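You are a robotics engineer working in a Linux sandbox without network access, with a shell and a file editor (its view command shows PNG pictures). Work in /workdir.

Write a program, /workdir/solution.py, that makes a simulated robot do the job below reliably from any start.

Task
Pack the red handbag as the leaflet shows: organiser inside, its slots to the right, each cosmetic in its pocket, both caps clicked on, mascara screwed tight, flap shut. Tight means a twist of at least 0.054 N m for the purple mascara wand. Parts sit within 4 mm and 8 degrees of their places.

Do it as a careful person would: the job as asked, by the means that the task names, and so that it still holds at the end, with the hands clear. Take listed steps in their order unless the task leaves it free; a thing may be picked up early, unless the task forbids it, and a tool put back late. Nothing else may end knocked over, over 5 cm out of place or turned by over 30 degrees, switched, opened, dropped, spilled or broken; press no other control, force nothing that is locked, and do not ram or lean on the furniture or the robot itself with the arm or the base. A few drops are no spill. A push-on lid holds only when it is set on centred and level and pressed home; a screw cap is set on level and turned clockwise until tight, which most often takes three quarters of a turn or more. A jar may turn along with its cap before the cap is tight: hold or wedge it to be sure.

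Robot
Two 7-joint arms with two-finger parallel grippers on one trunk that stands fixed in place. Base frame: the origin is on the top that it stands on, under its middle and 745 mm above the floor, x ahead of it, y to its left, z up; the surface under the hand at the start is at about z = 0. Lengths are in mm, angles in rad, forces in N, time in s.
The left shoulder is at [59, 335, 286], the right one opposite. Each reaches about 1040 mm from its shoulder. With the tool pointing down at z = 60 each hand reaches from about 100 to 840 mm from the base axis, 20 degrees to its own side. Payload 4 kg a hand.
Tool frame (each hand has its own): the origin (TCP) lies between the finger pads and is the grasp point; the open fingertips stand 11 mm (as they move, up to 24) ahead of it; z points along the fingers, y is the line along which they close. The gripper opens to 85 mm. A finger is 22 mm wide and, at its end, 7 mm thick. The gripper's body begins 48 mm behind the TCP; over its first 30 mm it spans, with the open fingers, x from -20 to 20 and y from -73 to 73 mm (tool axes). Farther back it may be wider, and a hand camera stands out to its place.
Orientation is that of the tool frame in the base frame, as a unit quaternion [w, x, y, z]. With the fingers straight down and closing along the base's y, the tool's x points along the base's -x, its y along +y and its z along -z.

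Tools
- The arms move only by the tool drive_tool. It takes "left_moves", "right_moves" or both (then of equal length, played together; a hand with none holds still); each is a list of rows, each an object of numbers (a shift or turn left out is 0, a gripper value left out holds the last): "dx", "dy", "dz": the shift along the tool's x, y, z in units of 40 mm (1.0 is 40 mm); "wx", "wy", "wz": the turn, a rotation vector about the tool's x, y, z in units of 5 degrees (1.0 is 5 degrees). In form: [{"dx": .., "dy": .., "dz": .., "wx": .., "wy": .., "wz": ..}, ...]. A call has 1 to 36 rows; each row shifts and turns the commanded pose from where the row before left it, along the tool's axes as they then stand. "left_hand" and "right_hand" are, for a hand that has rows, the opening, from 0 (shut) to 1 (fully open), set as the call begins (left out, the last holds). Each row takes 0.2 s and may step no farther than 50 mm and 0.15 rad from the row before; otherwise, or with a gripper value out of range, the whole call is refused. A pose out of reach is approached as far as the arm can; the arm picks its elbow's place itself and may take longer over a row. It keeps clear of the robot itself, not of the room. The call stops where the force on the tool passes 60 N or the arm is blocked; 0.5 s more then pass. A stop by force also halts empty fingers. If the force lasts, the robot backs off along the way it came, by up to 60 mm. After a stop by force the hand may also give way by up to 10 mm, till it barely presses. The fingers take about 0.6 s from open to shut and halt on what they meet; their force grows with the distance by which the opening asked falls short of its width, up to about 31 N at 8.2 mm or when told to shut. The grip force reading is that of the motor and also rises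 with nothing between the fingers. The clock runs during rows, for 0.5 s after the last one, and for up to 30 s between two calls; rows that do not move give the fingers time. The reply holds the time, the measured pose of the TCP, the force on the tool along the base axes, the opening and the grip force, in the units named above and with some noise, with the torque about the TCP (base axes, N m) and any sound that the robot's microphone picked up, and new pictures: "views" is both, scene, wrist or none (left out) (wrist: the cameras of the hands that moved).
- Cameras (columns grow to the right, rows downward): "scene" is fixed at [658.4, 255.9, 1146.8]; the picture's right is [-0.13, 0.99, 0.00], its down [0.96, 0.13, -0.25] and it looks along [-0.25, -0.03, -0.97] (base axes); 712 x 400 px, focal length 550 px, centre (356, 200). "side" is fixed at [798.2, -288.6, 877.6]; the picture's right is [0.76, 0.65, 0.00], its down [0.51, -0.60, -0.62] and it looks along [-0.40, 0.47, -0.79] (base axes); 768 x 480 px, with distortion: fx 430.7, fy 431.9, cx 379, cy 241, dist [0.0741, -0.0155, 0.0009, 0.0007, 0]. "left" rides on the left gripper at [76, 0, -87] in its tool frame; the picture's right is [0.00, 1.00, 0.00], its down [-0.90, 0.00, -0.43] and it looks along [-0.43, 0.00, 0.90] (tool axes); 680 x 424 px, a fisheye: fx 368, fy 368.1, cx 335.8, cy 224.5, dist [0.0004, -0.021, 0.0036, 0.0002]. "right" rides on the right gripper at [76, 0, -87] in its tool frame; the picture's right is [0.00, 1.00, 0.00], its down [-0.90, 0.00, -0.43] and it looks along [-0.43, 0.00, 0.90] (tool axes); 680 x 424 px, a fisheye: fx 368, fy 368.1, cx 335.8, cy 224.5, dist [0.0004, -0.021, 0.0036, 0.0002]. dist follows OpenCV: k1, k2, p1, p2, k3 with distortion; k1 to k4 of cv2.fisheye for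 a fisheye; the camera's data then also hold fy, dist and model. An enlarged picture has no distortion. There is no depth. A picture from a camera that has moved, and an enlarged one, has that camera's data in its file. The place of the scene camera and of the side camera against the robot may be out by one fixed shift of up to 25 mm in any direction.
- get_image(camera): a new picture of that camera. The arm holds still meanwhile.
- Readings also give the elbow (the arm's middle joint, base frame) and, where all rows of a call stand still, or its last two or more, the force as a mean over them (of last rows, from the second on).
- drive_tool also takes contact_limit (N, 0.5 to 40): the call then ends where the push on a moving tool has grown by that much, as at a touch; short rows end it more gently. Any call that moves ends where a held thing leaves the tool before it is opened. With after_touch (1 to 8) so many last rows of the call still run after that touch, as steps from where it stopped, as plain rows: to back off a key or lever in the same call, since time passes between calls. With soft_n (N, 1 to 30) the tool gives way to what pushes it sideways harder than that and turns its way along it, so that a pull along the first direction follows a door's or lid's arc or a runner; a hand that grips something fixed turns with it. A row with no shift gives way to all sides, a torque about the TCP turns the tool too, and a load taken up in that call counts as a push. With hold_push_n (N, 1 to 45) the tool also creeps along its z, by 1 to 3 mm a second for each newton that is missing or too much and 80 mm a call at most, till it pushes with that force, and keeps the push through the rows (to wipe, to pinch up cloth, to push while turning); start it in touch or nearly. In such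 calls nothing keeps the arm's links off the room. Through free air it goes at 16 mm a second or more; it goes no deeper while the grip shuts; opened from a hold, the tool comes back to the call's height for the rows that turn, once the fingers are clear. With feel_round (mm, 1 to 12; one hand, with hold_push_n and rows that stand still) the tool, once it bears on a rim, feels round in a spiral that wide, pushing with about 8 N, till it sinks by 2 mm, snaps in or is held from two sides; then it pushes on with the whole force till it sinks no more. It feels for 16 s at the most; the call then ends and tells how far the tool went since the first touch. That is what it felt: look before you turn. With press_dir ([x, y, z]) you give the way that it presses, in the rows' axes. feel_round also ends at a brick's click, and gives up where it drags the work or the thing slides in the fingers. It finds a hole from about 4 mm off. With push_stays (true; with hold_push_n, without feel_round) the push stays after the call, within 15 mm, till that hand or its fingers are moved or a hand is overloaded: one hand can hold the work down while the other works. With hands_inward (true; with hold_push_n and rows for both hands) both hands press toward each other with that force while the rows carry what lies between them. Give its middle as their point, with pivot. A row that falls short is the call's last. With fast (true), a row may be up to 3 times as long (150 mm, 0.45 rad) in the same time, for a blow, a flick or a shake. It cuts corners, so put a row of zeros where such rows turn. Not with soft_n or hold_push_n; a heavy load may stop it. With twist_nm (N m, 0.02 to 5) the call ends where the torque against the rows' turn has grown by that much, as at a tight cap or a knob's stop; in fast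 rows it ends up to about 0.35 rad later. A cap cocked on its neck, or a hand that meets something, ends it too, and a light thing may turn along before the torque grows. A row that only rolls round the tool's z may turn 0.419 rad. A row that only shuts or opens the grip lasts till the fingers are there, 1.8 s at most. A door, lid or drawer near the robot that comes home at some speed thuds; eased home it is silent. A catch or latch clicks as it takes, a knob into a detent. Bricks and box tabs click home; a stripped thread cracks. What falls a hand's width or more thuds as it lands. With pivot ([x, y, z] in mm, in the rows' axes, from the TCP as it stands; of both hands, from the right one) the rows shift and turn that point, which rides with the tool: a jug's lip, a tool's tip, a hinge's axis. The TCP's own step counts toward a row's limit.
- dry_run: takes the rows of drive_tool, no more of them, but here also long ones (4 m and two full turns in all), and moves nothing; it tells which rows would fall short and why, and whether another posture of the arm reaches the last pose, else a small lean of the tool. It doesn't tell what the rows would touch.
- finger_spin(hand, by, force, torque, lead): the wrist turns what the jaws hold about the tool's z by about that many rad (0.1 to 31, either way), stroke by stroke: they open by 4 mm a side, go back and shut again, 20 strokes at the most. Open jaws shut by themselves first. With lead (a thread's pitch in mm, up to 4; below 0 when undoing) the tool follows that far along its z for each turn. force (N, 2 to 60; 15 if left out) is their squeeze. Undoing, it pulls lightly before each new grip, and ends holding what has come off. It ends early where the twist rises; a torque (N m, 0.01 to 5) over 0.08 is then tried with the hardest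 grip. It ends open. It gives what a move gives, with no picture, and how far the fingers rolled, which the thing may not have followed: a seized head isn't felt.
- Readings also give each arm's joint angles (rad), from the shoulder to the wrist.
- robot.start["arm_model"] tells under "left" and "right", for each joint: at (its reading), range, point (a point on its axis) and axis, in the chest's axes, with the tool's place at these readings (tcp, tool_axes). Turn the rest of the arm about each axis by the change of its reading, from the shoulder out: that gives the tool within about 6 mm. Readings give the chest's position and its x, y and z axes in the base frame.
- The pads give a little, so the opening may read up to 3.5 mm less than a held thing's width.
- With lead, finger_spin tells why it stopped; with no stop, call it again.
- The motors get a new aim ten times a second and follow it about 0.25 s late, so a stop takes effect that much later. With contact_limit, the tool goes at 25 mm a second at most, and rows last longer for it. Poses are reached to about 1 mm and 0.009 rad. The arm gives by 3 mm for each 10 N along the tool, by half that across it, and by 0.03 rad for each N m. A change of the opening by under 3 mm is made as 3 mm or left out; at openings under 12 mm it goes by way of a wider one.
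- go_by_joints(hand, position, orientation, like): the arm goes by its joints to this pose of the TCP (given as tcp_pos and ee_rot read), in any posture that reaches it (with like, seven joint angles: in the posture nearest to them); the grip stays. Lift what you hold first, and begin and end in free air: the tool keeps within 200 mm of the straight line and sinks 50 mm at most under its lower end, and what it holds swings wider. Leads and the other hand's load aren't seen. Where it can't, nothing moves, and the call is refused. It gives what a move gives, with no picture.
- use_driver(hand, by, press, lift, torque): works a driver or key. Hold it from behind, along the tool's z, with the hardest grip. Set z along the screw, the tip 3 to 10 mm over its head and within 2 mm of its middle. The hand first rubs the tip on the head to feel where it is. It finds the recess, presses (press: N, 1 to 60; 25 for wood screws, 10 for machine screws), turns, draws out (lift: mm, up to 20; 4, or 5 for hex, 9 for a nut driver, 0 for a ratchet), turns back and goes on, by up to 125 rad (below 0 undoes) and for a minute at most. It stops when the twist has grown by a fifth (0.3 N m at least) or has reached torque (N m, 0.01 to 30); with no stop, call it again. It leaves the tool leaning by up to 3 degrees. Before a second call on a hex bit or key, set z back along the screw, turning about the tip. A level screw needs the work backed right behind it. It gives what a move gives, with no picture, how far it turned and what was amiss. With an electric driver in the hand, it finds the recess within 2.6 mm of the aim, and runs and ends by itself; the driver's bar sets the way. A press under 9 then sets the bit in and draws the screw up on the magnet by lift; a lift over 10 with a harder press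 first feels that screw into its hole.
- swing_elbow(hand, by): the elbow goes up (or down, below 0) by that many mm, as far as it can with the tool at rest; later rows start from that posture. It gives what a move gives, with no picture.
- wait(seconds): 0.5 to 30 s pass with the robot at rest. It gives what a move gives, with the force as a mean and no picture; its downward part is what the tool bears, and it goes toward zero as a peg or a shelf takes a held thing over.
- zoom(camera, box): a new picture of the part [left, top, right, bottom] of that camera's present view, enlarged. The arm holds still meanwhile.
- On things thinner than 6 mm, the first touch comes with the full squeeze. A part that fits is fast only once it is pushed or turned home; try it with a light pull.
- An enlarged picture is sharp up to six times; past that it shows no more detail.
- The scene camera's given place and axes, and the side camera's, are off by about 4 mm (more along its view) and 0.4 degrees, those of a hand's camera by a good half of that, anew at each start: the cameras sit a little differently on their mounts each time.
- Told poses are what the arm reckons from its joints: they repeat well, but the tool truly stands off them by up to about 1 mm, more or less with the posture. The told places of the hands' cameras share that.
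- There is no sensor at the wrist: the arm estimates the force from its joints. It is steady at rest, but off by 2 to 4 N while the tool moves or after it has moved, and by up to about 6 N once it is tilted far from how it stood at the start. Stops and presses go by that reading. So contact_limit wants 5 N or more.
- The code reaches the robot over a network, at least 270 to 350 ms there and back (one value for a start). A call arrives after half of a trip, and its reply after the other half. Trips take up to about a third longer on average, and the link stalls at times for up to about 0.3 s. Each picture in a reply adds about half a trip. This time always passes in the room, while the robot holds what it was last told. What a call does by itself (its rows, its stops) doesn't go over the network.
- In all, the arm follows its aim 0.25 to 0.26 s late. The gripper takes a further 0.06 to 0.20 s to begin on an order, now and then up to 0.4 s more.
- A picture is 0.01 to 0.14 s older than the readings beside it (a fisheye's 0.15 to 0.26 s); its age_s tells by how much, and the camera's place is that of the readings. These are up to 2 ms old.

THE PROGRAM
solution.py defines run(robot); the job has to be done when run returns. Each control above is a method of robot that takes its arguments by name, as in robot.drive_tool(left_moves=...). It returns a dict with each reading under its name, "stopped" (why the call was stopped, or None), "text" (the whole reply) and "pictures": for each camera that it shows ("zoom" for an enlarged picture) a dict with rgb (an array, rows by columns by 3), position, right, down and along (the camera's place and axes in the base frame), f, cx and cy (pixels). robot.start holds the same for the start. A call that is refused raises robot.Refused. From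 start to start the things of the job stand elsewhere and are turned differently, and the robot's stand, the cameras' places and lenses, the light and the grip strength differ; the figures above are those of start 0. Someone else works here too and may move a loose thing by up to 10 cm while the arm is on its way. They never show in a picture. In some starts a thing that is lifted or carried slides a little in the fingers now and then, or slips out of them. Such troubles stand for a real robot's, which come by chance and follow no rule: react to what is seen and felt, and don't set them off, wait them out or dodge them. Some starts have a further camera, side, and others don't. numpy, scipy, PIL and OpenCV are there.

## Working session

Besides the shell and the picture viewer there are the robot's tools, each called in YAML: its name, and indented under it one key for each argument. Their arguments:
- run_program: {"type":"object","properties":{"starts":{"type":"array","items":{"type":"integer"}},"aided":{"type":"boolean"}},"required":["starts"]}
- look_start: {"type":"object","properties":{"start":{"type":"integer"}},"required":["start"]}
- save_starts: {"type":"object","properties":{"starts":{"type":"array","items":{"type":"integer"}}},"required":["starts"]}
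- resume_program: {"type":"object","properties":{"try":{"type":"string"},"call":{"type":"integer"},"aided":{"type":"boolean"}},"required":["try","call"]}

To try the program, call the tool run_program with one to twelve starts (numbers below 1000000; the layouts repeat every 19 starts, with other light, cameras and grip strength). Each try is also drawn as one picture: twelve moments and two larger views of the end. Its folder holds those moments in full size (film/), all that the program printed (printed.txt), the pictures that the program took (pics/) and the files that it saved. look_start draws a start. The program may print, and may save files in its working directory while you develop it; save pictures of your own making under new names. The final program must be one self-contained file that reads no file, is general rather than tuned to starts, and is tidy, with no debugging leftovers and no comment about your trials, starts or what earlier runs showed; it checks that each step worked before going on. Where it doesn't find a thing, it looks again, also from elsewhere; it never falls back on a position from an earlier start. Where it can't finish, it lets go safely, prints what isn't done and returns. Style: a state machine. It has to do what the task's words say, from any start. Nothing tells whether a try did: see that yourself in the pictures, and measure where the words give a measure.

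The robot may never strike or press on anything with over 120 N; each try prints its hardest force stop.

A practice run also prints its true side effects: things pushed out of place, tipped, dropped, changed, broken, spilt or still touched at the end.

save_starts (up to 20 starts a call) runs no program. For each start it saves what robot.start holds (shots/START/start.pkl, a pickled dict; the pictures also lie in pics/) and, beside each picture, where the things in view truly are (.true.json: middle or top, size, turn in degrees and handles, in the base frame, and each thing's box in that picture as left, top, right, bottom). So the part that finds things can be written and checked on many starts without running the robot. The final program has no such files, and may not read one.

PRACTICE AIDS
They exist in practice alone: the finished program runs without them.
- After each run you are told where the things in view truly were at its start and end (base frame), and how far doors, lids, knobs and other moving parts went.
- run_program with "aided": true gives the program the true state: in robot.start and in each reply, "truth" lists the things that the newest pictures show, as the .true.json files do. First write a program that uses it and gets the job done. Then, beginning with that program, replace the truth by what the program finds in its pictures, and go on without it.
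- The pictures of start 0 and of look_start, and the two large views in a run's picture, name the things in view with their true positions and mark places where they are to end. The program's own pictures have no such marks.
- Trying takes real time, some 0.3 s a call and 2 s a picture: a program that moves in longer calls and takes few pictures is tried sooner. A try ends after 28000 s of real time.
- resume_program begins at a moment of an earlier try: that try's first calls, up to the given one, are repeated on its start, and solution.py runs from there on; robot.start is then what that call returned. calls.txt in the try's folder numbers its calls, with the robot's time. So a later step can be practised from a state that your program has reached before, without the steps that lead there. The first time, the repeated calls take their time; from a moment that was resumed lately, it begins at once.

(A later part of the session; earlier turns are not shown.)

```bash
cd /workdir; cat > show_truth.py <<'E'
import json,glob,pickle,sys
for s in (map(int,sys.argv[1:]) if len(sys.argv)>1 else range(19)):
    th={}
    for f in glob.glob(f'shots/{s}/pics/*.true.json'):
        for t in json.load(open(f))['things']: th[t['name']]=t
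    d=pickle.load(open(f'shots/{s}/start.pkl','rb'))
    print('==',s,list(d['pictures']),d['left_tcp_pos'],d['right_tcp_pos'],d['chest position'],d['pictures']['scene']['position'],d['pictures']['scene']['rgb'].shape,d['pictures']['left']['rgb'].shape, d['pictures']['left']['f'])
    for n,t in sorted(th.items()):
        print('  %-26s'%n,t['centre'],t.get('size'),t.get('yaw'),t.get('tilt'),t.get('foot_top_z'),t.get('now',''),t.get('pivot',''))
E
python3 show_truth.py
```

```text
== 0 ['scene', 'right', 'left', 'side'] [432.6, 570.2, 309.4] [375.7, 12.3, 324.1] [0.0, -0.1, 285.8] [ 658.4  255.9 1146.8] (400, 712, 3) (424, 680, 3) 368.0
  beige organiser            [251.0, 34.0, 72.0] [232.0, 66.0, 100.0] 90.0 0 [22.0, 122.0]  
  black blusher compact      [305.0, 592.0, 40.0] [12.0, 44.0, 60.0] 90.0 0 [10.0, 70.0]  
  gold lipstick              [371.0, -38.0, 46.0] [19.0, 19.0, 71.0] 90.0 0 [10.0, 81.0]  
  gold lipstick cap          [463.0, -108.0, 10.0] [19.0, 19.0, 42.0] 120.0 90 [0.0, 19.0]  
  handbag leaflet            [40.0, 615.0, 133.0] [420.0, 193.0, 265.0] 81.0 0 [0.0, 265.0]  
  orange serum bottle        [415.0, 493.0, 69.0] [28.0, 28.0, 93.0] 90.0 0 [22.0, 115.0]  
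  pink highlighter carton    [305.0, 512.0, 46.0] [16.0, 46.0, 72.0] 90.0 0 [10.0, 82.0]  
  purple mascara             [371.0, 32.0, 41.0] [16.0, 16.0, 62.0] 90.0 0 [10.0, 72.0]  
  purple mascara wand        [451.0, 33.0, 70.0] [16.0, 16.0, 83.0] 90.0 0 [28.0, 111.0]  
  red handbag                [355.0, 292.0, 80.0] [250.0, 90.0, 115.0] 90.0 0 [22.0, 137.0]  
  red handbag flap           [245.0, 292.0, 163.0] None None None None 172.0 [309.0, 292.0, 140.0]
  steel wand stand           [451.0, 33.0, 49.0] [44.0, 44.0, 54.0] 90.0 0 [22.0, 76.0]  
  teal perfume cap           [451.0, 103.0, 35.0] [23.0, 23.0, 26.0] 90.0 0 [22.0, 48.0]  
  teal perfume spray         [523.0, 239.0, 40.0] [23.0, 23.0, 80.0] 43.0 0 [0.0, 80.0]  
  white work board           [345.0, 292.0, 11.0] [760.0, 320.0, 22.0] 90.0 0 [0.0, 22.0]  
== 1 ['scene', 'right', 'left', 'side'] [183.1, 648.7, 391.7] [375.7, -19.7, 393.4] [0.1, -0.1, 285.6] [ 688.5  458.1 1175.3] (400, 712, 3) (424, 680, 3) 368.0
  beige organiser            [263.0, 48.0, 72.0] [232.0, 66.0, 100.0] 89.0 0 [22.0, 122.0]  
  black blusher compact      [331.0, 604.0, 40.0] [12.0, 44.0, 60.0] 89.0 0 [10.0, 70.0]  
  gold lipstick              [381.0, -27.0, 46.0] [19.0, 19.0, 71.0] 89.0 0 [10.0, 81.0]  
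  gold lipstick cap          [461.0, -29.0, 31.0] [19.0, 19.0, 42.0] 89.0 0 [10.0, 52.0]  
  handbag leaflet            [3.0, 657.0, 133.0] [420.0, 193.0, 265.0] 100.0 0 [0.0, 265.0]  
  orange serum bottle        [439.0, 502.0, 69.0] [28.0, 28.0, 93.0] 89.0 0 [22.0, 115.0]  
  pink highlighter carton    [329.0, 524.0, 46.0] [16.0, 46.0, 72.0] 89.0 0 [10.0, 82.0]  
  purple mascara             [383.0, 43.0, 41.0] [16.0, 16.0, 62.0] 89.0 0 [10.0, 72.0]  
  purple mascara wand        [463.0, 41.0, 70.0] [16.0, 16.0, 83.0] 89.0 0 [28.0, 111.0]  
  red handbag                [374.0, 303.0, 80.0] [250.0, 90.0, 115.0] 89.0 0 [22.0, 137.0]  
  red handbag flap           [264.0, 306.0, 163.0] None None None None 172.0 [328.0, 304.0, 140.0]
  steel wand stand           [463.0, 41.0, 49.0] [44.0, 44.0, 54.0] 89.0 0 [22.0, 76.0]  
  teal perfume cap           [464.0, 111.0, 35.0] [23.0, 23.0, 26.0] 89.0 0 [22.0, 48.0]  
  teal perfume spray         [385.0, 113.0, 50.0] [23.0, 23.0, 80.0] 89.0 0 [10.0, 90.0]  
== 2 ['scene', 'right', 'left', 'side'] [379.4, 499.2, 375.4] [375.9, -9.2, 390.8] [-0.3, 0.0, 285.8] [ 629.2  359.4 1159.6] (400, 712, 3) (424, 680, 3) 368.0
  beige organiser            [264.0, 55.0, 72.0] [232.0, 66.0, 100.0] 91.0 0 [22.0, 122.0]  
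  black blusher compact      [312.0, 614.0, 40.0] [12.0, 44.0, 60.0] 91.0 0 [10.0, 70.0]  
  gold lipstick              [385.0, -15.0, 46.0] [19.0, 19.0, 71.0] 91.0 0 [10.0, 81.0]  
  gold lipstick cap          [481.0, -76.0, 10.0] [19.0, 19.0, 42.0] -66.0 90 [0.0, 19.0]  
  orange serum bottle        [423.0, 515.0, 69.0] [28.0, 28.0, 93.0] 91.0 0 [22.0, 115.0]  
  pink highlighter carton    [313.0, 534.0, 46.0] [16.0, 46.0, 72.0] 91.0 0 [10.0, 82.0]  
  purple mascara             [384.0, 55.0, 41.0] [16.0, 16.0, 62.0] 91.0 0 [10.0, 72.0]  
  purple mascara wand        [464.0, 56.0, 70.0] [16.0, 16.0, 83.0] 91.0 0 [28.0, 111.0]  
  red handbag                [366.0, 314.0, 80.0] [250.0, 90.0, 115.0] 91.0 0 [22.0, 137.0]  
  red handbag flap           [256.0, 313.0, 163.0] None None None None 172.0 [320.0, 314.0, 140.0]
  steel wand stand           [464.0, 56.0, 49.0] [44.0, 44.0, 54.0] 91.0 0 [22.0, 76.0]  
  teal perfume cap           [463.0, 126.0, 35.0] [23.0, 23.0, 26.0] 91.0 0 [22.0, 48.0]  
  teal perfume spray         [383.0, 125.0, 50.0] [23.0, 23.0, 80.0] 91.0 0 [10.0, 90.0]  
  white work board           [356.0, 314.0, 11.0] [760.0, 320.0, 22.0] 91.0 0 [0.0, 22.0]  
== 3 ['scene', 'right', 'left', 'side'] [383.4, 496.4, 318.7] [370.9, 61.9, 277.5] [0.1, -0.1, 285.9] [ 706.9  198.2 1142.1] (400, 712, 3) (424, 680, 3) 368.0
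  beige organiser            [232.0, 74.0, 72.0] [232.0, 66.0, 100.0] 88.0 0 [22.0, 122.0]  
  black blusher compact      [307.0, 630.0, 40.0] [12.0, 44.0, 60.0] 88.0 0 [10.0, 70.0]  
  gold lipstick              [417.0, -65.0, 36.0] [19.0, 19.0, 71.0] -6.0 0 [0.0, 71.0]  
  gold lipstick cap          [429.0, -5.0, 31.0] [19.0, 19.0, 42.0] 88.0 0 [10.0, 52.0]  
  orange serum bottle        [413.0, 526.0, 69.0] [28.0, 28.0, 93.0] 88.0 0 [22.0, 115.0]  
  pink highlighter carton    [304.0, 550.0, 46.0] [16.0, 46.0, 72.0] 88.0 0 [10.0, 82.0]  
  purple mascara             [351.0, 68.0, 41.0] [16.0, 16.0, 62.0] 88.0 0 [10.0, 72.0]  
  purple mascara wand        [431.0, 65.0, 70.0] [16.0, 16.0, 83.0] 88.0 0 [28.0, 111.0]  
  red handbag                [346.0, 328.0, 80.0] [250.0, 90.0, 115.0] 88.0 0 [22.0, 137.0]  
  red handbag flap           [236.0, 332.0, 163.0] None None None None 172.0 [300.0, 330.0, 140.0]
  steel wand stand           [431.0, 65.0, 49.0] [44.0, 44.0, 54.0] 88.0 0 [22.0, 76.0]  
  teal perfume cap           [434.0, 135.0, 35.0] [23.0, 23.0, 26.0] 88.0 0 [22.0, 48.0]  
  teal perfume spray         [354.0, 137.0, 50.0] [23.0, 23.0, 80.0] 88.0 0 [10.0, 90.0]  
  white work board           [336.0, 328.0, 11.0] [760.0, 320.0, 22.0] 88.0 0 [0.0, 22.0]  
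== 4 ['scene', 'right', 'left', 'side'] [382.9, 474.8, 326.5] [452.0, 82.5, 330.5] [0.2, -0.1, 285.8] [ 484.4  510.9 1221.6] (400, 712, 3) (424, 680, 3) 368.0
  beige organiser            [230.0, 73.0, 72.0] [232.0, 66.0, 100.0] 88.0 0 [22.0, 122.0]  
  black blusher compact      [303.0, 629.0, 40.0] [12.0, 44.0, 60.0] 88.0 0 [10.0, 70.0]  
  gold lipstick              [546.0, 50.0, 9.0] [19.0, 19.0, 71.0] 87.0 90 [-2.0, 21.0]  
  gold lipstick cap          [530.0, -73.0, 10.0] [19.0, 19.0, 42.0] -127.0 90 [0.0, 19.0]  
  orange serum bottle        [410.0, 525.0, 69.0] [28.0, 28.0, 93.0] 88.0 0 [22.0, 115.0]  
  pink highlighter carton    [301.0, 549.0, 46.0] [16.0, 46.0, 72.0] 88.0 0 [10.0, 82.0]  
  purple mascara             [350.0, 67.0, 41.0] [16.0, 16.0, 62.0] 88.0 0 [10.0, 72.0]  
  purple mascara wand        [430.0, 64.0, 70.0] [16.0, 16.0, 83.0] 88.0 0 [28.0, 111.0]  
  red handbag                [343.0, 327.0, 80.0] [250.0, 90.0, 115.0] 88.0 0 [22.0, 137.0]  
  red handbag flap           [233.0, 331.0, 163.0] None None None None 172.0 [297.0, 329.0, 140.0]
  steel wand stand           [430.0, 64.0, 49.0] [44.0, 44.0, 54.0] 88.0 0 [22.0, 76.0]  
  teal perfume cap           [432.0, 134.0, 35.0] [23.0, 23.0, 26.0] 88.0 0 [22.0, 48.0]  
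  teal perfume spray         [352.0, 137.0, 50.0] [23.0, 23.0, 80.0] 88.0 0 [10.0, 90.0]  
  white work board           [333.0, 328.0, 11.0] [760.0, 320.0, 22.0] 88.0 0 [0.0, 22.0]  
== 5 ['scene', 'right', 'left', 'side'] [434.3, 452.0, 397.5] [375.6, 4.9, 349.8] [0.0, 0.0, 285.8] [ 889.9  544.  1472.5] (400, 712, 3) (424, 680, 3) 368.0
  beige organiser            [270.0, 36.0, 72.0] [232.0, 66.0, 100.0] 91.0 0 [22.0, 122.0]  
  black blusher compact      [310.0, 595.0, 40.0] [12.0, 44.0, 60.0] 91.0 0 [10.0, 70.0]  
  gold lipstick              [192.0, 40.0, 36.0] [19.0, 19.0, 71.0] -35.0 0 [0.0, 71.0]  
  gold lipstick cap          [472.0, -31.0, 31.0] [19.0, 19.0, 42.0] 91.0 0 [10.0, 52.0]  
  orange serum bottle        [423.0, 498.0, 69.0] [28.0, 28.0, 93.0] 91.0 0 [22.0, 115.0]  
  pink highlighter carton    [312.0, 515.0, 46.0] [16.0, 46.0, 72.0] 91.0 0 [10.0, 82.0]  
  purple mascara             [390.0, 37.0, 41.0] [16.0, 16.0, 62.0] 91.0 0 [10.0, 72.0]  
  purple mascara wand        [470.0, 39.0, 70.0] [16.0, 16.0, 83.0] 91.0 0 [28.0, 111.0]  
  red handbag                [368.0, 296.0, 80.0] [250.0, 90.0, 115.0] 91.0 0 [22.0, 137.0]  
  red handbag flap           [258.0, 293.0, 163.0] None None None None 172.0 [322.0, 295.0, 140.0]
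  steel wand stand           [470.0, 39.0, 49.0] [44.0, 44.0, 54.0] 91.0 0 [22.0, 76.0]  
  teal perfume cap           [468.0, 109.0, 35.0] [23.0, 23.0, 26.0] 91.0 0 [22.0, 48.0]  
  teal perfume spray         [138.0, 142.0, 11.0] [23.0, 23.0, 80.0] 78.0 90 [-5.0, 27.0]  
  white work board           [358.0, 296.0, 11.0] [760.0, 320.0, 22.0] 91.0 0 [0.0, 22.0]  
== 6 ['scene', 'right', 'left', 'side'] [354.6, 517.0, 388.4] [375.1, 26.5, 277.7] [0.1, -0.0, 285.6] [ 539.2  293.3 1205.6] (400, 712, 3) (424, 680, 3) 368.0
  beige organiser            [225.0, 61.0, 72.0] [232.0, 66.0, 100.0] 86.0 0 [22.0, 122.0]  
  black blusher compact      [317.0, 614.0, 40.0] [12.0, 44.0, 60.0] 86.0 0 [10.0, 70.0]  
  gold lipstick              [446.0, -86.0, 36.0] [19.0, 19.0, 71.0] -36.0 0 [0.0, 71.0]  
  gold lipstick cap          [420.0, -24.0, 31.0] [19.0, 19.0, 42.0] 86.0 0 [10.0, 52.0]  
  orange serum bottle        [420.0, 507.0, 69.0] [28.0, 28.0, 93.0] 86.0 0 [22.0, 115.0]  
  pink highlighter carton    [312.0, 535.0, 46.0] [16.0, 46.0, 72.0] 86.0 0 [10.0, 82.0]  
  purple mascara             [345.0, 51.0, 41.0] [16.0, 16.0, 62.0] 86.0 0 [10.0, 72.0]  
  purple mascara wand        [424.0, 46.0, 70.0] [16.0, 16.0, 83.0] 86.0 0 [28.0, 111.0]  
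  red handbag                [347.0, 312.0, 80.0] [250.0, 90.0, 115.0] 86.0 0 [22.0, 137.0]  
  red handbag flap           [237.0, 319.0, 163.0] None None None None 172.0 [301.0, 315.0, 140.0]
  steel wand stand           [424.0, 46.0, 49.0] [44.0, 44.0, 54.0] 86.0 0 [22.0, 76.0]  
  teal perfume cap           [429.0, 116.0, 35.0] [23.0, 23.0, 26.0] 86.0 0 [22.0, 48.0]  
  teal perfume spray         [514.0, 305.0, 40.0] [23.0, 23.0, 80.0] -71.0 0 [0.0, 80.0]  
  white work board           [337.0, 312.0, 11.0] [760.0, 320.0, 22.0] 86.0 0 [0.0, 22.0]  
== 7 ['scene', 'right', 'left', 'side'] [379.4, 498.9, 369.7] [375.5, 21.9, 320.7] [-0.1, 0.2, 286.0] [ 751.6  299.2 1135.4] (400, 712, 3) (424, 680, 3) 368.0
  beige organiser            [239.0, 47.0, 72.0] [232.0, 66.0, 100.0] 88.0 0 [22.0, 122.0]  
  black blusher compact      [317.0, 603.0, 40.0] [12.0, 44.0, 60.0] 88.0 0 [10.0, 70.0]  
  gold lipstick              [516.0, 202.0, 36.0] [19.0, 19.0, 71.0] 77.0 0 [0.0, 71.0]  
  gold lipstick cap          [467.0, -111.0, 10.0] [19.0, 19.0, 42.0] -64.0 90 [0.0, 19.0]  
  orange serum bottle        [423.0, 498.0, 69.0] [28.0, 28.0, 93.0] 88.0 0 [22.0, 115.0]  
  pink highlighter carton    [314.0, 523.0, 46.0] [16.0, 46.0, 72.0] 88.0 0 [10.0, 82.0]  
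  purple mascara             [359.0, 41.0, 41.0] [16.0, 16.0, 62.0] 88.0 0 [10.0, 72.0]  
  purple mascara wand        [439.0, 37.0, 70.0] [16.0, 16.0, 83.0] 88.0 0 [28.0, 111.0]  
  red handbag                [355.0, 301.0, 80.0] [250.0, 90.0, 115.0] 88.0 0 [22.0, 137.0]  
  red handbag flap           [245.0, 305.0, 163.0] None None None None 172.0 [309.0, 303.0, 140.0]
  steel wand stand           [439.0, 37.0, 49.0] [44.0, 44.0, 54.0] 88.0 0 [22.0, 76.0]  
  teal perfume cap           [442.0, 107.0, 35.0] [23.0, 23.0, 26.0] 88.0 0 [22.0, 48.0]  
  teal perfume spray         [362.0, 110.0, 50.0] [23.0, 23.0, 80.0] 88.0 0 [10.0, 90.0]  
  white work board           [345.0, 301.0, 11.0] [760.0, 320.0, 22.0] 88.0 0 [0.0, 22.0]  
== 8 ['scene', 'right', 'left', 'side'] [423.3, 515.2, 337.4] [376.3, 6.0, 312.0] [-0.0, 0.1, 285.8] [ 646.7  182.  1144.7] (400, 712, 3) (424, 680, 3) 368.0
  beige organiser            [221.0, 59.0, 72.0] [232.0, 66.0, 100.0] 86.0 0 [22.0, 122.0]  
  black blusher compact      [314.0, 612.0, 40.0] [12.0, 44.0, 60.0] 86.0 0 [10.0, 70.0]  
  gold lipstick              [336.0, -21.0, 46.0] [19.0, 19.0, 71.0] 86.0 0 [10.0, 81.0]  
  gold lipstick cap          [415.0, -26.0, 31.0] [19.0, 19.0, 42.0] 86.0 0 [10.0, 52.0]  
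  orange serum bottle        [417.0, 505.0, 69.0] [28.0, 28.0, 93.0] 86.0 0 [22.0, 115.0]  
  pink highlighter carton    [308.0, 533.0, 46.0] [16.0, 46.0, 72.0] 86.0 0 [10.0, 82.0]  
  purple mascara             [340.0, 49.0, 41.0] [16.0, 16.0, 62.0] 86.0 0 [10.0, 72.0]  
  purple mascara wand        [420.0, 44.0, 70.0] [16.0, 16.0, 83.0] 86.0 0 [28.0, 111.0]  
  red handbag                [343.0, 310.0, 80.0] [250.0, 90.0, 115.0] 86.0 0 [22.0, 137.0]  
  red handbag flap           [233.0, 317.0, 163.0] None None None None 172.0 [297.0, 313.0, 140.0]
  steel wand stand           [420.0, 44.0, 49.0] [44.0, 44.0, 54.0] 86.0 0 [22.0, 76.0]  
  teal perfume cap           [425.0, 114.0, 35.0] [23.0, 23.0, 26.0] 86.0 0 [22.0, 48.0]  
  teal perfume spray         [345.0, 119.0, 50.0] [23.0, 23.0, 80.0] 86.0 0 [10.0, 90.0]  
  white work board           [333.0, 310.0, 11.0] [760.0, 320.0, 22.0] 86.0 0 [0.0, 22.0]  
== 9 ['scene', 'right', 'left', 'side'] [385.4, 495.2, 398.4] [498.9, -335.3, 244.5] [0.0, -0.0, 285.8] [ 687.    95.  1252.8] (400, 712, 3) (424, 680, 3) 368.0
  beige organiser            [201.0, 49.0, 72.0] [232.0, 66.0, 100.0] 89.0 0 [22.0, 122.0]  
  black blusher compact      [266.0, 606.0, 40.0] [12.0, 44.0, 60.0] 89.0 0 [10.0, 70.0]  
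  gold lipstick              [320.0, -25.0, 46.0] [19.0, 19.0, 71.0] 89.0 0 [10.0, 81.0]  
  gold lipstick cap          [454.0, -90.0, 9.0] [19.0, 19.0, 42.0] -81.0 89 [-3.0, 22.0]  
  orange serum bottle        [374.0, 504.0, 69.0] [28.0, 28.0, 93.0] 89.0 0 [22.0, 115.0]  
  pink highlighter carton    [265.0, 526.0, 46.0] [16.0, 46.0, 72.0] 89.0 0 [10.0, 82.0]  
  purple mascara             [321.0, 45.0, 41.0] [16.0, 16.0, 62.0] 89.0 0 [10.0, 72.0]  
  purple mascara wand        [401.0, 43.0, 70.0] [16.0, 16.0, 83.0] 89.0 0 [28.0, 111.0]  
  red handbag                [313.0, 305.0, 80.0] [250.0, 90.0, 115.0] 89.0 0 [22.0, 137.0]  
  red handbag flap           [203.0, 308.0, 163.0] None None None None 172.0 [267.0, 306.0, 140.0]
  steel wand stand           [401.0, 43.0, 49.0] [44.0, 44.0, 54.0] 89.0 0 [22.0, 76.0]  
  teal perfume cap           [403.0, 113.0, 35.0] [23.0, 23.0, 26.0] 89.0 0 [22.0, 48.0]  
  teal perfume spray         [323.0, 115.0, 50.0] [23.0, 23.0, 80.0] 89.0 0 [10.0, 90.0]  
  white work board           [301.0, 305.0, 11.0] [760.0, 320.0, 22.0] 89.0 0 [0.0, 22.0]  
== 10 ['scene', 'right', 'left', 'side'] [454.8, 431.2, 315.0] [373.3, -40.5, 381.8] [-0.2, -0.1, 285.9] [ 752.3  183.  1106.7] (400, 712, 3) (424, 680, 3) 368.0
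  beige organiser            [178.0, 87.0, 72.0] [232.0, 66.0, 100.0] 44.0 0 [22.0, 122.0]  
  black blusher compact      [617.0, 435.0, 40.0] [12.0, 44.0, 60.0] 44.0 0 [10.0, 70.0]  
  gold lipstick              [210.0, -49.0, 46.0] [19.0, 19.0, 71.0] 44.0 0 [10.0, 81.0]  
  gold lipstick cap          [265.0, -107.0, 31.0] [19.0, 19.0, 42.0] 44.0 0 [10.0, 52.0]  
  handbag leaflet            [289.0, 597.0, 133.0] [420.0, 193.0, 265.0] 50.0 0 [0.0, 265.0]  
  orange serum bottle        [622.0, 287.0, 69.0] [28.0, 28.0, 93.0] 44.0 0 [22.0, 115.0]  
  pink highlighter carton    [560.0, 380.0, 46.0] [16.0, 46.0, 72.0] 44.0 0 [10.0, 82.0]  
  purple mascara             [260.0, -1.0, 41.0] [16.0, 16.0, 62.0] 44.0 0 [10.0, 72.0]  
  purple mascara wand        [316.0, -58.0, 70.0] [16.0, 16.0, 83.0] 44.0 0 [28.0, 111.0]  
  red handbag                [437.0, 191.0, 80.0] [250.0, 90.0, 115.0] 44.0 0 [22.0, 137.0]  
  red handbag flap           [360.0, 270.0, 163.0] None None None None 172.0 [405.0, 224.0, 140.0]
  steel wand stand           [316.0, -58.0, 49.0] [44.0, 44.0, 54.0] 44.0 0 [22.0, 76.0]  
  teal perfume cap           [366.0, -10.0, 35.0] [23.0, 23.0, 26.0] 44.0 0 [22.0, 48.0]  
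  teal perfume spray         [300.0, 313.0, 40.0] [23.0, 23.0, 80.0] -170.0 0 [0.0, 80.0]  
  white work board           [430.0, 198.0, 11.0] [760.0, 320.0, 22.0] 44.0 0 [0.0, 22.0]  
== 11 ['scene', 'right', 'left', 'side'] [380.3, 514.4, 360.0] [373.3, 46.2, 344.6] [-0.0, -0.0, 285.8] [ 836.4  225.3 1474.1] (400, 712, 3) (424, 680, 3) 368.0
  beige organiser            [215.0, 53.0, 72.0] [232.0, 66.0, 100.0] 86.0 0 [22.0, 122.0]  
  black blusher compact      [308.0, 606.0, 40.0] [12.0, 44.0, 60.0] 86.0 0 [10.0, 70.0]  
  gold lipstick              [473.0, -77.0, 36.0] [19.0, 19.0, 71.0] 103.0 0 [0.0, 71.0]  
  gold lipstick cap          [410.0, -33.0, 31.0] [19.0, 19.0, 42.0] 86.0 0 [10.0, 52.0]  
  orange serum bottle        [411.0, 499.0, 69.0] [28.0, 28.0, 93.0] 86.0 0 [22.0, 115.0]  
  pink highlighter carton    [302.0, 526.0, 46.0] [16.0, 46.0, 72.0] 86.0 0 [10.0, 82.0]  
  purple mascara             [335.0, 43.0, 41.0] [16.0, 16.0, 62.0] 86.0 0 [10.0, 72.0]  
  purple mascara wand        [415.0, 37.0, 70.0] [16.0, 16.0, 83.0] 86.0 0 [28.0, 111.0]  
  red handbag                [337.0, 303.0, 80.0] [250.0, 90.0, 115.0] 86.0 0 [22.0, 137.0]  
  red handbag flap           [228.0, 310.0, 163.0] None None None None 172.0 [292.0, 306.0, 140.0]
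  steel wand stand           [415.0, 37.0, 49.0] [44.0, 44.0, 54.0] 86.0 0 [22.0, 76.0]  
  teal perfume cap           [420.0, 107.0, 35.0] [23.0, 23.0, 26.0] 86.0 0 [22.0, 48.0]  
  teal perfume spray         [340.0, 113.0, 50.0] [23.0, 23.0, 80.0] 86.0 0 [10.0, 90.0]  
  white work board           [327.0, 304.0, 11.0] [760.0, 320.0, 22.0] 86.0 0 [0.0, 22.0]  
== 12 ['scene', 'right', 'left', 'side'] [463.6, 377.0, 319.9] [375.9, 8.6, 277.8] [0.1, 0.1, 285.9] [ 615.4  421.2 1570.6] (400, 712, 3) (424, 680, 3) 368.0
  beige organiser            [255.0, 32.0, 72.0] [232.0, 66.0, 100.0] 90.0 0 [22.0, 122.0]  
  black blusher compact      [310.0, 590.0, 40.0] [12.0, 44.0, 60.0] 90.0 0 [10.0, 70.0]  
  gold lipstick              [403.0, -101.0, 36.0] [19.0, 19.0, 71.0] 13.0 0 [0.0, 71.0]  
  gold lipstick cap          [528.0, -66.0, 10.0] [19.0, 19.0, 42.0] 32.0 90 [0.0, 19.0]  
  orange serum bottle        [420.0, 490.0, 69.0] [28.0, 28.0, 93.0] 90.0 0 [22.0, 115.0]  
  pink highlighter carton    [310.0, 510.0, 46.0] [16.0, 46.0, 72.0] 90.0 0 [10.0, 82.0]  
  purple mascara             [375.0, 30.0, 41.0] [16.0, 16.0, 62.0] 90.0 0 [10.0, 72.0]  
  purple mascara wand        [455.0, 30.0, 70.0] [16.0, 16.0, 83.0] 90.0 0 [28.0, 111.0]  
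  red handbag                [360.0, 290.0, 80.0] [250.0, 90.0, 115.0] 90.0 0 [22.0, 137.0]  
  red handbag flap           [250.0, 290.0, 163.0] None None None None 172.0 [314.0, 290.0, 140.0]
  steel wand stand           [455.0, 30.0, 49.0] [44.0, 44.0, 54.0] 90.0 0 [22.0, 76.0]  
  teal perfume cap           [455.0, 100.0, 35.0] [23.0, 23.0, 26.0] 90.0 0 [22.0, 48.0]  
  teal perfume spray         [375.0, 100.0, 50.0] [23.0, 23.0, 80.0] 90.0 0 [10.0, 90.0]  
  white work board           [350.0, 290.0, 11.0] [760.0, 320.0, 22.0] 90.0 0 [0.0, 22.0]  
== 13 ['scene', 'right', 'left', 'side'] [447.6, 420.2, 376.3] [375.9, -7.0, 349.6] [0.0, 0.1, 285.7] [ 687.2  509.9 1155.2] (400, 712, 3) (424, 680, 3) 368.0
  beige organiser            [255.0, 32.0, 72.0] [232.0, 66.0, 100.0] 90.0 0 [22.0, 122.0]  
  black blusher compact      [310.0, 590.0, 40.0] [12.0, 44.0, 60.0] 90.0 0 [10.0, 70.0]  
  gold lipstick              [472.0, -101.0, 36.0] [19.0, 19.0, 71.0] 47.0 0 [0.0, 71.0]  
  gold lipstick cap          [525.0, -61.0, 9.0] [19.0, 19.0, 42.0] 6.0 90 [-2.0, 21.0]  
  orange serum bottle        [420.0, 490.0, 69.0] [28.0, 28.0, 93.0] 90.0 0 [22.0, 115.0]  
  pink highlighter carton    [310.0, 510.0, 46.0] [16.0, 46.0, 72.0] 90.0 0 [10.0, 82.0]  
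  purple mascara             [375.0, 30.0, 41.0] [16.0, 16.0, 62.0] 90.0 0 [10.0, 72.0]  
  purple mascara wand        [455.0, 30.0, 70.0] [16.0, 16.0, 83.0] 90.0 0 [28.0, 111.0]  
  red handbag                [360.0, 290.0, 80.0] [250.0, 90.0, 115.0] 90.0 0 [22.0, 137.0]  
  red handbag flap           [250.0, 290.0, 163.0] None None None None 172.0 [314.0, 290.0, 140.0]
  steel wand stand           [455.0, 30.0, 49.0] [44.0, 44.0, 54.0] 90.0 0 [22.0, 76.0]  
  teal perfume cap           [455.0, 100.0, 35.0] [23.0, 23.0, 26.0] 90.0 0 [22.0, 48.0]  
  teal perfume spray         [177.0, 55.0, 40.0] [23.0, 23.0, 80.0] -115.0 0 [0.0, 80.0]  
  white work board           [350.0, 290.0, 11.0] [760.0, 320.0, 22.0] 90.0 0 [0.0, 22.0]  
== 14 ['scene', 'right', 'left', 'side'] [443.3, 414.5, 305.6] [375.6, 23.6, 332.1] [-0.0, 0.0, 285.8] [ 822.7  412.2 1509.4] (400, 712, 3) (424, 680, 3) 368.0
  beige organiser            [267.0, 73.0, 72.0] [232.0, 66.0, 100.0] 89.0 0 [22.0, 122.0]  
  black blusher compact      [330.0, 630.0, 40.0] [12.0, 44.0, 60.0] 89.0 0 [10.0, 70.0]  
  gold lipstick              [385.0, -1.0, 46.0] [19.0, 19.0, 71.0] 89.0 0 [10.0, 81.0]  
  gold lipstick cap          [465.0, -2.0, 31.0] [19.0, 19.0, 42.0] 89.0 0 [10.0, 52.0]  
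  orange serum bottle        [439.0, 528.0, 69.0] [28.0, 28.0, 93.0] 89.0 0 [22.0, 115.0]  
  pink highlighter carton    [329.0, 550.0, 46.0] [16.0, 46.0, 72.0] 89.0 0 [10.0, 82.0]  
  purple mascara             [387.0, 69.0, 41.0] [16.0, 16.0, 62.0] 89.0 0 [10.0, 72.0]  
  purple mascara wand        [467.0, 68.0, 70.0] [16.0, 16.0, 83.0] 89.0 0 [28.0, 111.0]  
  red handbag                [376.0, 329.0, 80.0] [250.0, 90.0, 115.0] 89.0 0 [22.0, 137.0]  
  red handbag flap           [266.0, 331.0, 163.0] None None None None 172.0 [330.0, 330.0, 140.0]
  steel wand stand           [467.0, 68.0, 49.0] [44.0, 44.0, 54.0] 89.0 0 [22.0, 76.0]  
  teal perfume cap           [468.0, 138.0, 35.0] [23.0, 23.0, 26.0] 89.0 0 [22.0, 48.0]  
  teal perfume spray         [492.0, -70.0, 40.0] [23.0, 23.0, 80.0] 2.0 0 [0.0, 80.0]  
  white work board           [366.0, 329.0, 11.0] [760.0, 320.0, 22.0] 89.0 0 [0.0, 22.0]  
== 15 ['scene', 'right', 'left', 'side'] [374.7, 503.5, 390.9] [498.9, -335.4, 244.5] [0.1, 0.1, 285.9] [ 575.6  126.5 1258.6] (400, 712, 3) (424, 680, 3) 368.0
  beige organiser            [218.0, 45.0, 72.0] [232.0, 66.0, 100.0] 92.0 0 [22.0, 122.0]  
  black blusher compact      [256.0, 605.0, 40.0] [12.0, 44.0, 60.0] 92.0 0 [10.0, 70.0]  
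  gold lipstick              [340.0, -23.0, 46.0] [19.0, 19.0, 71.0] 92.0 0 [10.0, 81.0]  
  gold lipstick cap          [420.0, -20.0, 31.0] [19.0, 19.0, 42.0] 92.0 0 [10.0, 52.0]  
  orange serum bottle        [369.0, 508.0, 69.0] [28.0, 28.0, 93.0] 92.0 0 [22.0, 115.0]  
  pink highlighter carton    [258.0, 525.0, 46.0] [16.0, 46.0, 72.0] 92.0 0 [10.0, 82.0]  
  purple mascara             [338.0, 47.0, 41.0] [16.0, 16.0, 62.0] 92.0 0 [10.0, 72.0]  
  purple mascara wand        [418.0, 50.0, 70.0] [16.0, 16.0, 83.0] 92.0 0 [28.0, 111.0]  
  red handbag                [315.0, 307.0, 80.0] [250.0, 90.0, 115.0] 92.0 0 [22.0, 137.0]  
  red handbag flap           [205.0, 303.0, 163.0] None None None None 172.0 [269.0, 305.0, 140.0]
  steel wand stand           [418.0, 50.0, 49.0] [44.0, 44.0, 54.0] 92.0 0 [22.0, 76.0]  
  teal perfume cap           [416.0, 120.0, 35.0] [23.0, 23.0, 26.0] 92.0 0 [22.0, 48.0]  
  teal perfume spray         [105.0, 89.0, 11.0] [23.0, 23.0, 80.0] -106.0 90 [-5.0, 27.0]  
  white work board           [305.0, 306.0, 11.0] [760.0, 320.0, 22.0] 92.0 0 [0.0, 22.0]  
== 16 ['scene', 'right', 'left', 'side'] [450.5, 405.8, 328.0] [375.8, 8.9, 298.1] [0.0, 0.1, 285.8] [ 839.7  456.3 1520.7] (400, 712, 3) (424, 680, 3) 368.0
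  beige organiser            [244.0, 36.0, 72.0] [232.0, 66.0, 100.0] 89.0 0 [22.0, 122.0]  
  black blusher compact      [311.0, 592.0, 40.0] [12.0, 44.0, 60.0] 89.0 0 [10.0, 70.0]  
  gold lipstick              [494.0, -106.0, 36.0] [19.0, 19.0, 71.0] -125.0 0 [0.0, 71.0]  
  gold lipstick cap          [420.0, -101.0, 10.0] [19.0, 19.0, 42.0] 124.0 90 [0.0, 19.0]  
  orange serum bottle        [419.0, 490.0, 69.0] [28.0, 28.0, 93.0] 89.0 0 [22.0, 115.0]  
  pink highlighter carton    [310.0, 512.0, 46.0] [16.0, 46.0, 72.0] 89.0 0 [10.0, 82.0]  
  purple mascara             [364.0, 31.0, 41.0] [16.0, 16.0, 62.0] 89.0 0 [10.0, 72.0]  
  purple mascara wand        [444.0, 29.0, 70.0] [16.0, 16.0, 83.0] 89.0 0 [28.0, 111.0]  
  red handbag                [355.0, 291.0, 80.0] [250.0, 90.0, 115.0] 89.0 0 [22.0, 137.0]  
  red handbag flap           [245.0, 294.0, 163.0] None None None None 172.0 [309.0, 292.0, 140.0]
  steel wand stand           [444.0, 29.0, 49.0] [44.0, 44.0, 54.0] 89.0 0 [22.0, 76.0]  
  teal perfume cap           [446.0, 99.0, 35.0] [23.0, 23.0, 26.0] 89.0 0 [22.0, 48.0]  
  teal perfume spray         [514.0, 154.0, 40.0] [23.0, 23.0, 80.0] 125.0 0 [0.0, 80.0]  
  white work board           [345.0, 292.0, 11.0] [760.0, 320.0, 22.0] 89.0 0 [0.0, 22.0]  
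== 17 ['scene', 'right', 'left', 'side'] [446.7, 440.2, 385.9] [376.0, -3.6, 299.9] [0.0, -0.1, 285.8] [ 556.7  504.6 1553.6] (400, 712, 3) (424, 680, 3) 368.0
  beige organiser            [240.0, 30.0, 72.0] [232.0, 66.0, 100.0] 89.0 0 [22.0, 122.0]  
  black blusher compact      [302.0, 587.0, 40.0] [12.0, 44.0, 60.0] 89.0 0 [10.0, 70.0]  
  gold lipstick              [359.0, -43.0, 46.0] [19.0, 19.0, 71.0] 89.0 0 [10.0, 81.0]  
  gold lipstick cap          [439.0, -44.0, 31.0] [19.0, 19.0, 42.0] 89.0 0 [10.0, 52.0]  
  orange serum bottle        [411.0, 486.0, 69.0] [28.0, 28.0, 93.0] 89.0 0 [22.0, 115.0]  
  pink highlighter carton    [301.0, 507.0, 46.0] [16.0, 46.0, 72.0] 89.0 0 [10.0, 82.0]  
  purple mascara             [360.0, 27.0, 41.0] [16.0, 16.0, 62.0] 89.0 0 [10.0, 72.0]  
  purple mascara wand        [440.0, 26.0, 70.0] [16.0, 16.0, 83.0] 89.0 0 [28.0, 111.0]  
  red handbag                [348.0, 287.0, 80.0] [250.0, 90.0, 115.0] 89.0 0 [22.0, 137.0]  
  red handbag flap           [238.0, 288.0, 163.0] None None None None 172.0 [302.0, 287.0, 140.0]
  steel wand stand           [440.0, 26.0, 49.0] [44.0, 44.0, 54.0] 89.0 0 [22.0, 76.0]  
  teal perfume cap           [441.0, 96.0, 35.0] [23.0, 23.0, 26.0] 89.0 0 [22.0, 48.0]  
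  teal perfume spray         [361.0, 97.0, 50.0] [23.0, 23.0, 80.0] 89.0 0 [10.0, 90.0]  
  white work board           [338.0, 287.0, 11.0] [760.0, 320.0, 22.0] 89.0 0 [0.0, 22.0]  
== 18 ['scene', 'right', 'left', 'side'] [452.9, 617.7, 300.4] [459.6, -12.4, 380.7] [0.2, -0.0, 285.8] [ 931.8  187.4 1445.4] (400, 712, 3) (424, 680, 3) 368.0
  beige organiser            [255.0, 32.0, 72.0] [232.0, 66.0, 100.0] 90.0 0 [22.0, 122.0]  
  black blusher compact      [310.0, 590.0, 40.0] [12.0, 44.0, 60.0] 90.0 0 [10.0, 70.0]  
  gold lipstick              [473.0, -105.0, 36.0] [19.0, 19.0, 71.0] -103.0 0 [0.0, 71.0]  
  gold lipstick cap          [528.0, -51.0, 10.0] [19.0, 19.0, 42.0] -160.0 90 [0.0, 19.0]  
  orange serum bottle        [420.0, 490.0, 69.0] [28.0, 28.0, 93.0] 90.0 0 [22.0, 115.0]  
  pink highlighter carton    [310.0, 510.0, 46.0] [16.0, 46.0, 72.0] 90.0 0 [10.0, 82.0]  
  purple mascara             [375.0, 30.0, 41.0] [16.0, 16.0, 62.0] 90.0 0 [10.0, 72.0]  
  purple mascara wand        [455.0, 30.0, 70.0] [16.0, 16.0, 83.0] 90.0 0 [28.0, 111.0]  
  red handbag                [360.0, 290.0, 80.0] [250.0, 90.0, 115.0] 90.0 0 [22.0, 137.0]  
  red handbag flap           [250.0, 290.0, 163.0] None None None None 172.0 [314.0, 290.0, 140.0]
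  steel wand stand           [455.0, 30.0, 49.0] [44.0, 44.0, 54.0] 90.0 0 [22.0, 76.0]  
  teal perfume cap           [455.0, 100.0, 35.0] [23.0, 23.0, 26.0] 90.0 0 [22.0, 48.0]  
  teal perfume spray         [145.0, 258.0, 11.0] [23.0, 23.0, 80.0] -88.0 90 [-2.0, 25.0]  
  white work board           [350.0, 290.0, 11.0] [760.0, 320.0, 22.0] 90.0 0 [0.0, 22.0]  
```

```bash
cd /workdir; mkdir -p my; python3 -c "
import cv2,numpy as np
ims=[cv2.resize(cv2.imread(f'shots/{s}/pics/000_scene.png'),(640,360)) for s in range(19)]
for i,m in enumerate(ims): cv2.putText(m,str(i),(5,25),0,0.9,(0,255,255),2)
ims.append(ims[0]*0)
for k in range(0,18,9):
    cv2.imwrite(f'my/sc{k}.png',np.vstack([np.hstack(ims[k+3*r:k+3*r+3]) for r in range(3)]))
"
```

```text
(no output)
```

View /workdir/my/sc0.png

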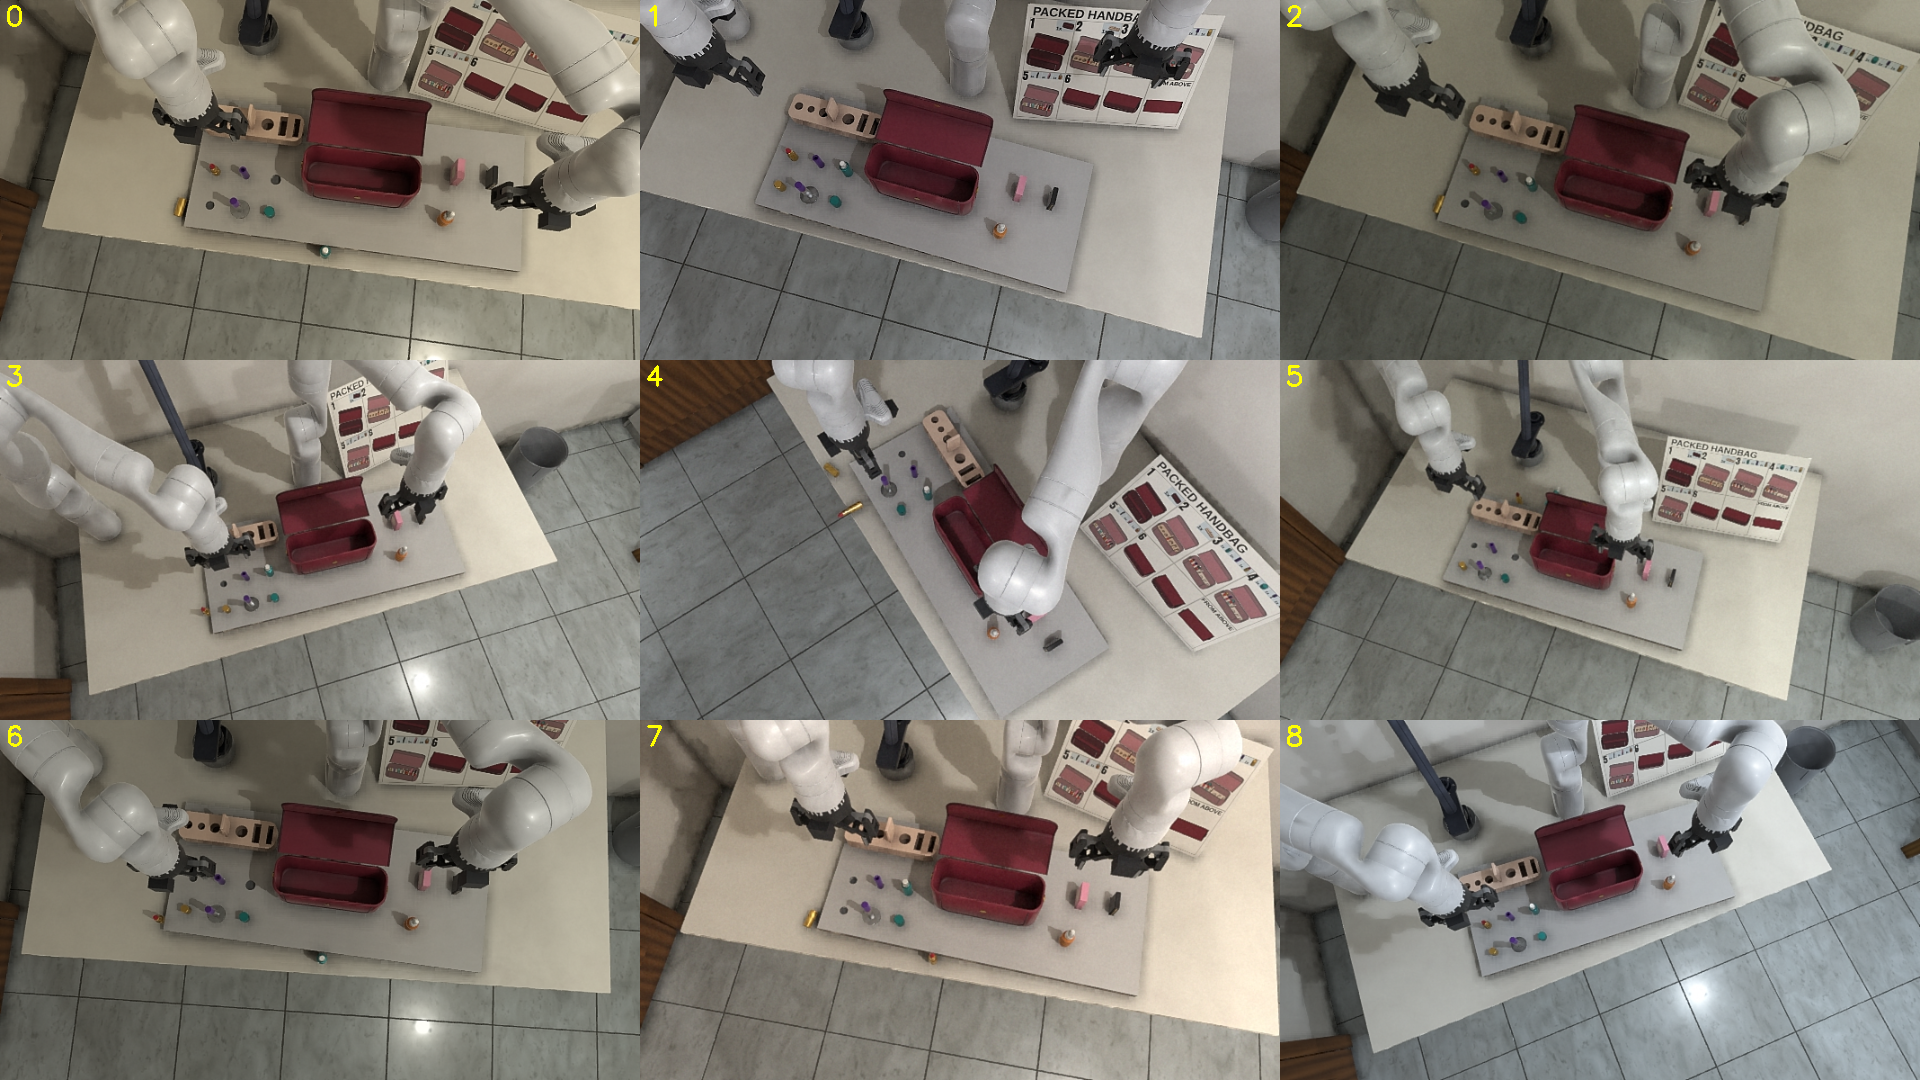

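View /workdir/my/sc9.png

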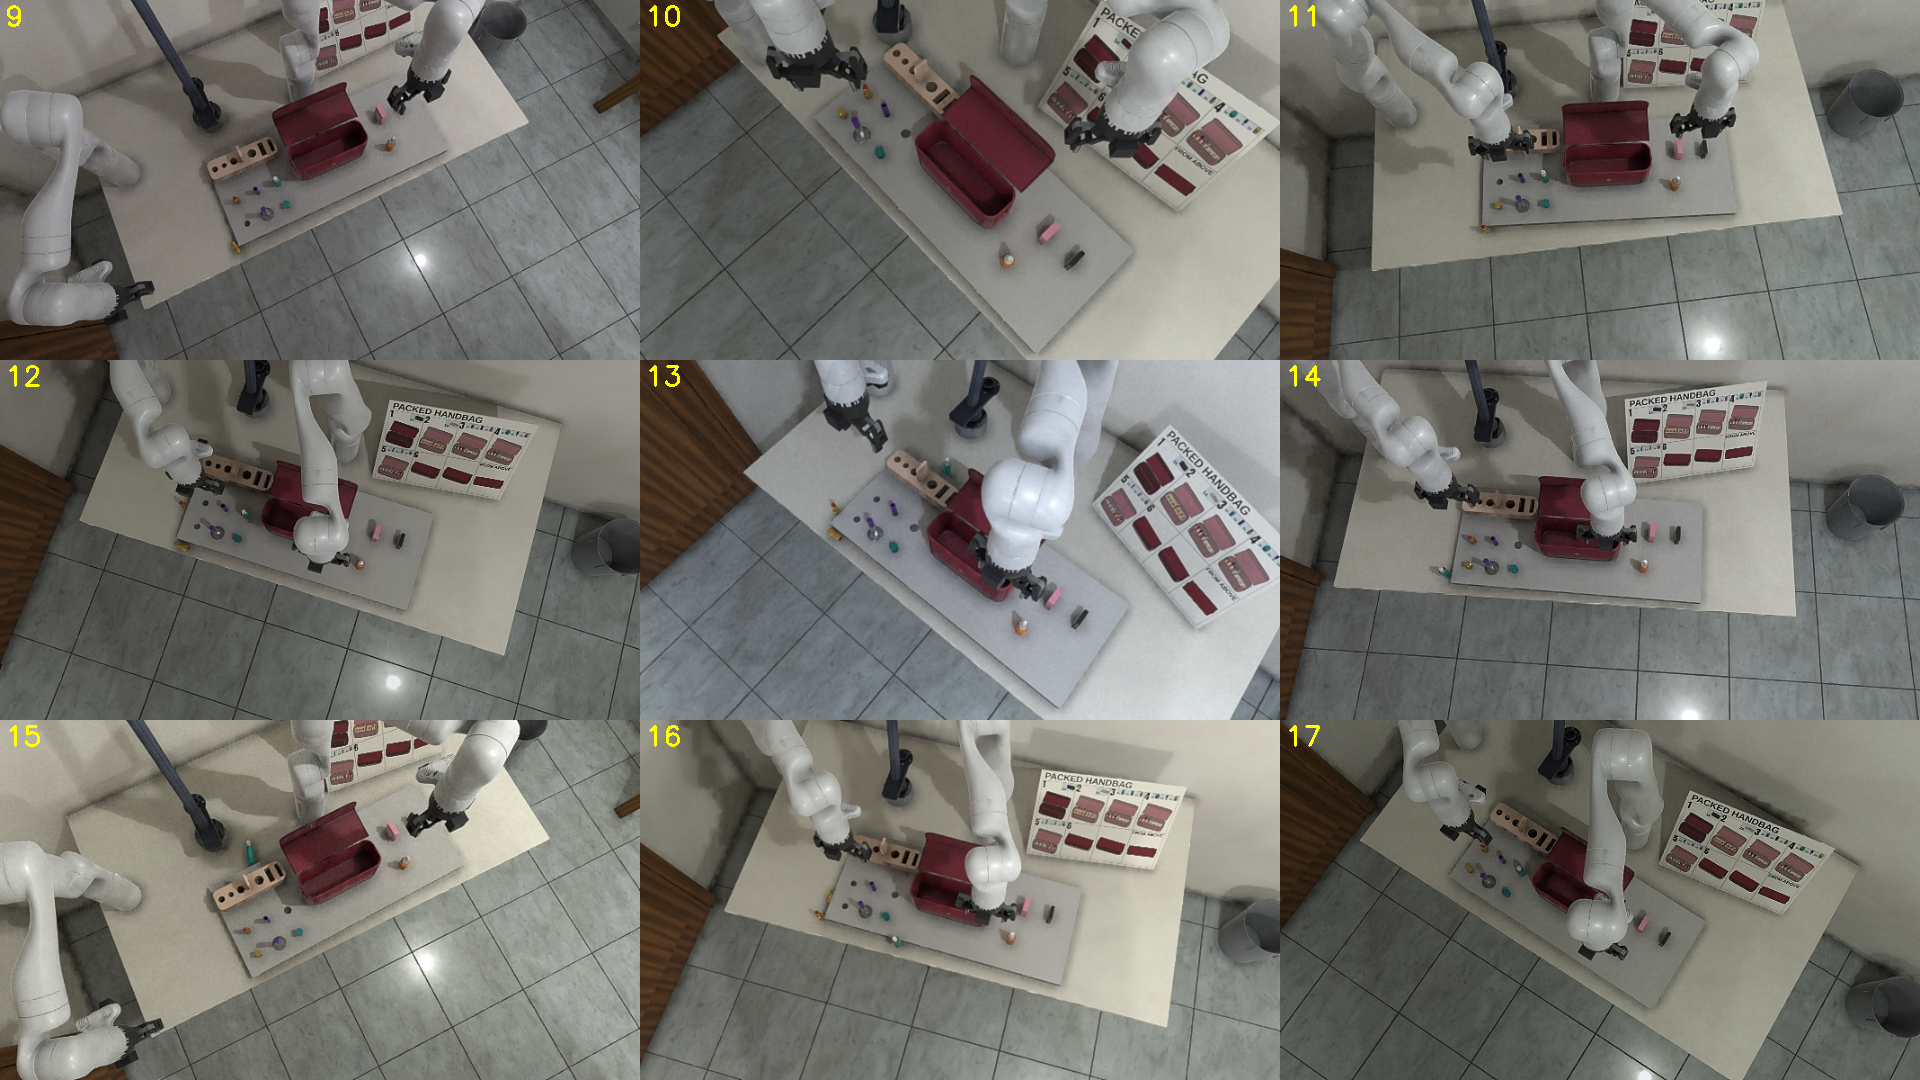

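```bash
cd /workdir; cat > solution.py <<'E'
import numpy as np, cv2, os, time
def run(robot):
    print(os.getcwd(), [a for a in dir(robot) if not a.startswith('_')])
    print([k for k in robot.start])
    if 'truth' in robot.start: print(robot.start['truth'])
    for box in ([440,45,530,105],[500,50,620,120],[430,90,530,150],[490,100,610,170],[425,40,620,170]):
        r=robot.zoom(camera='scene',box=box)
        print(r['text'], {k:(v if k!='rgb' else v.shape) for k,v in r['pictures']['zoom'].items()})
E
```

```text
(no output)
```

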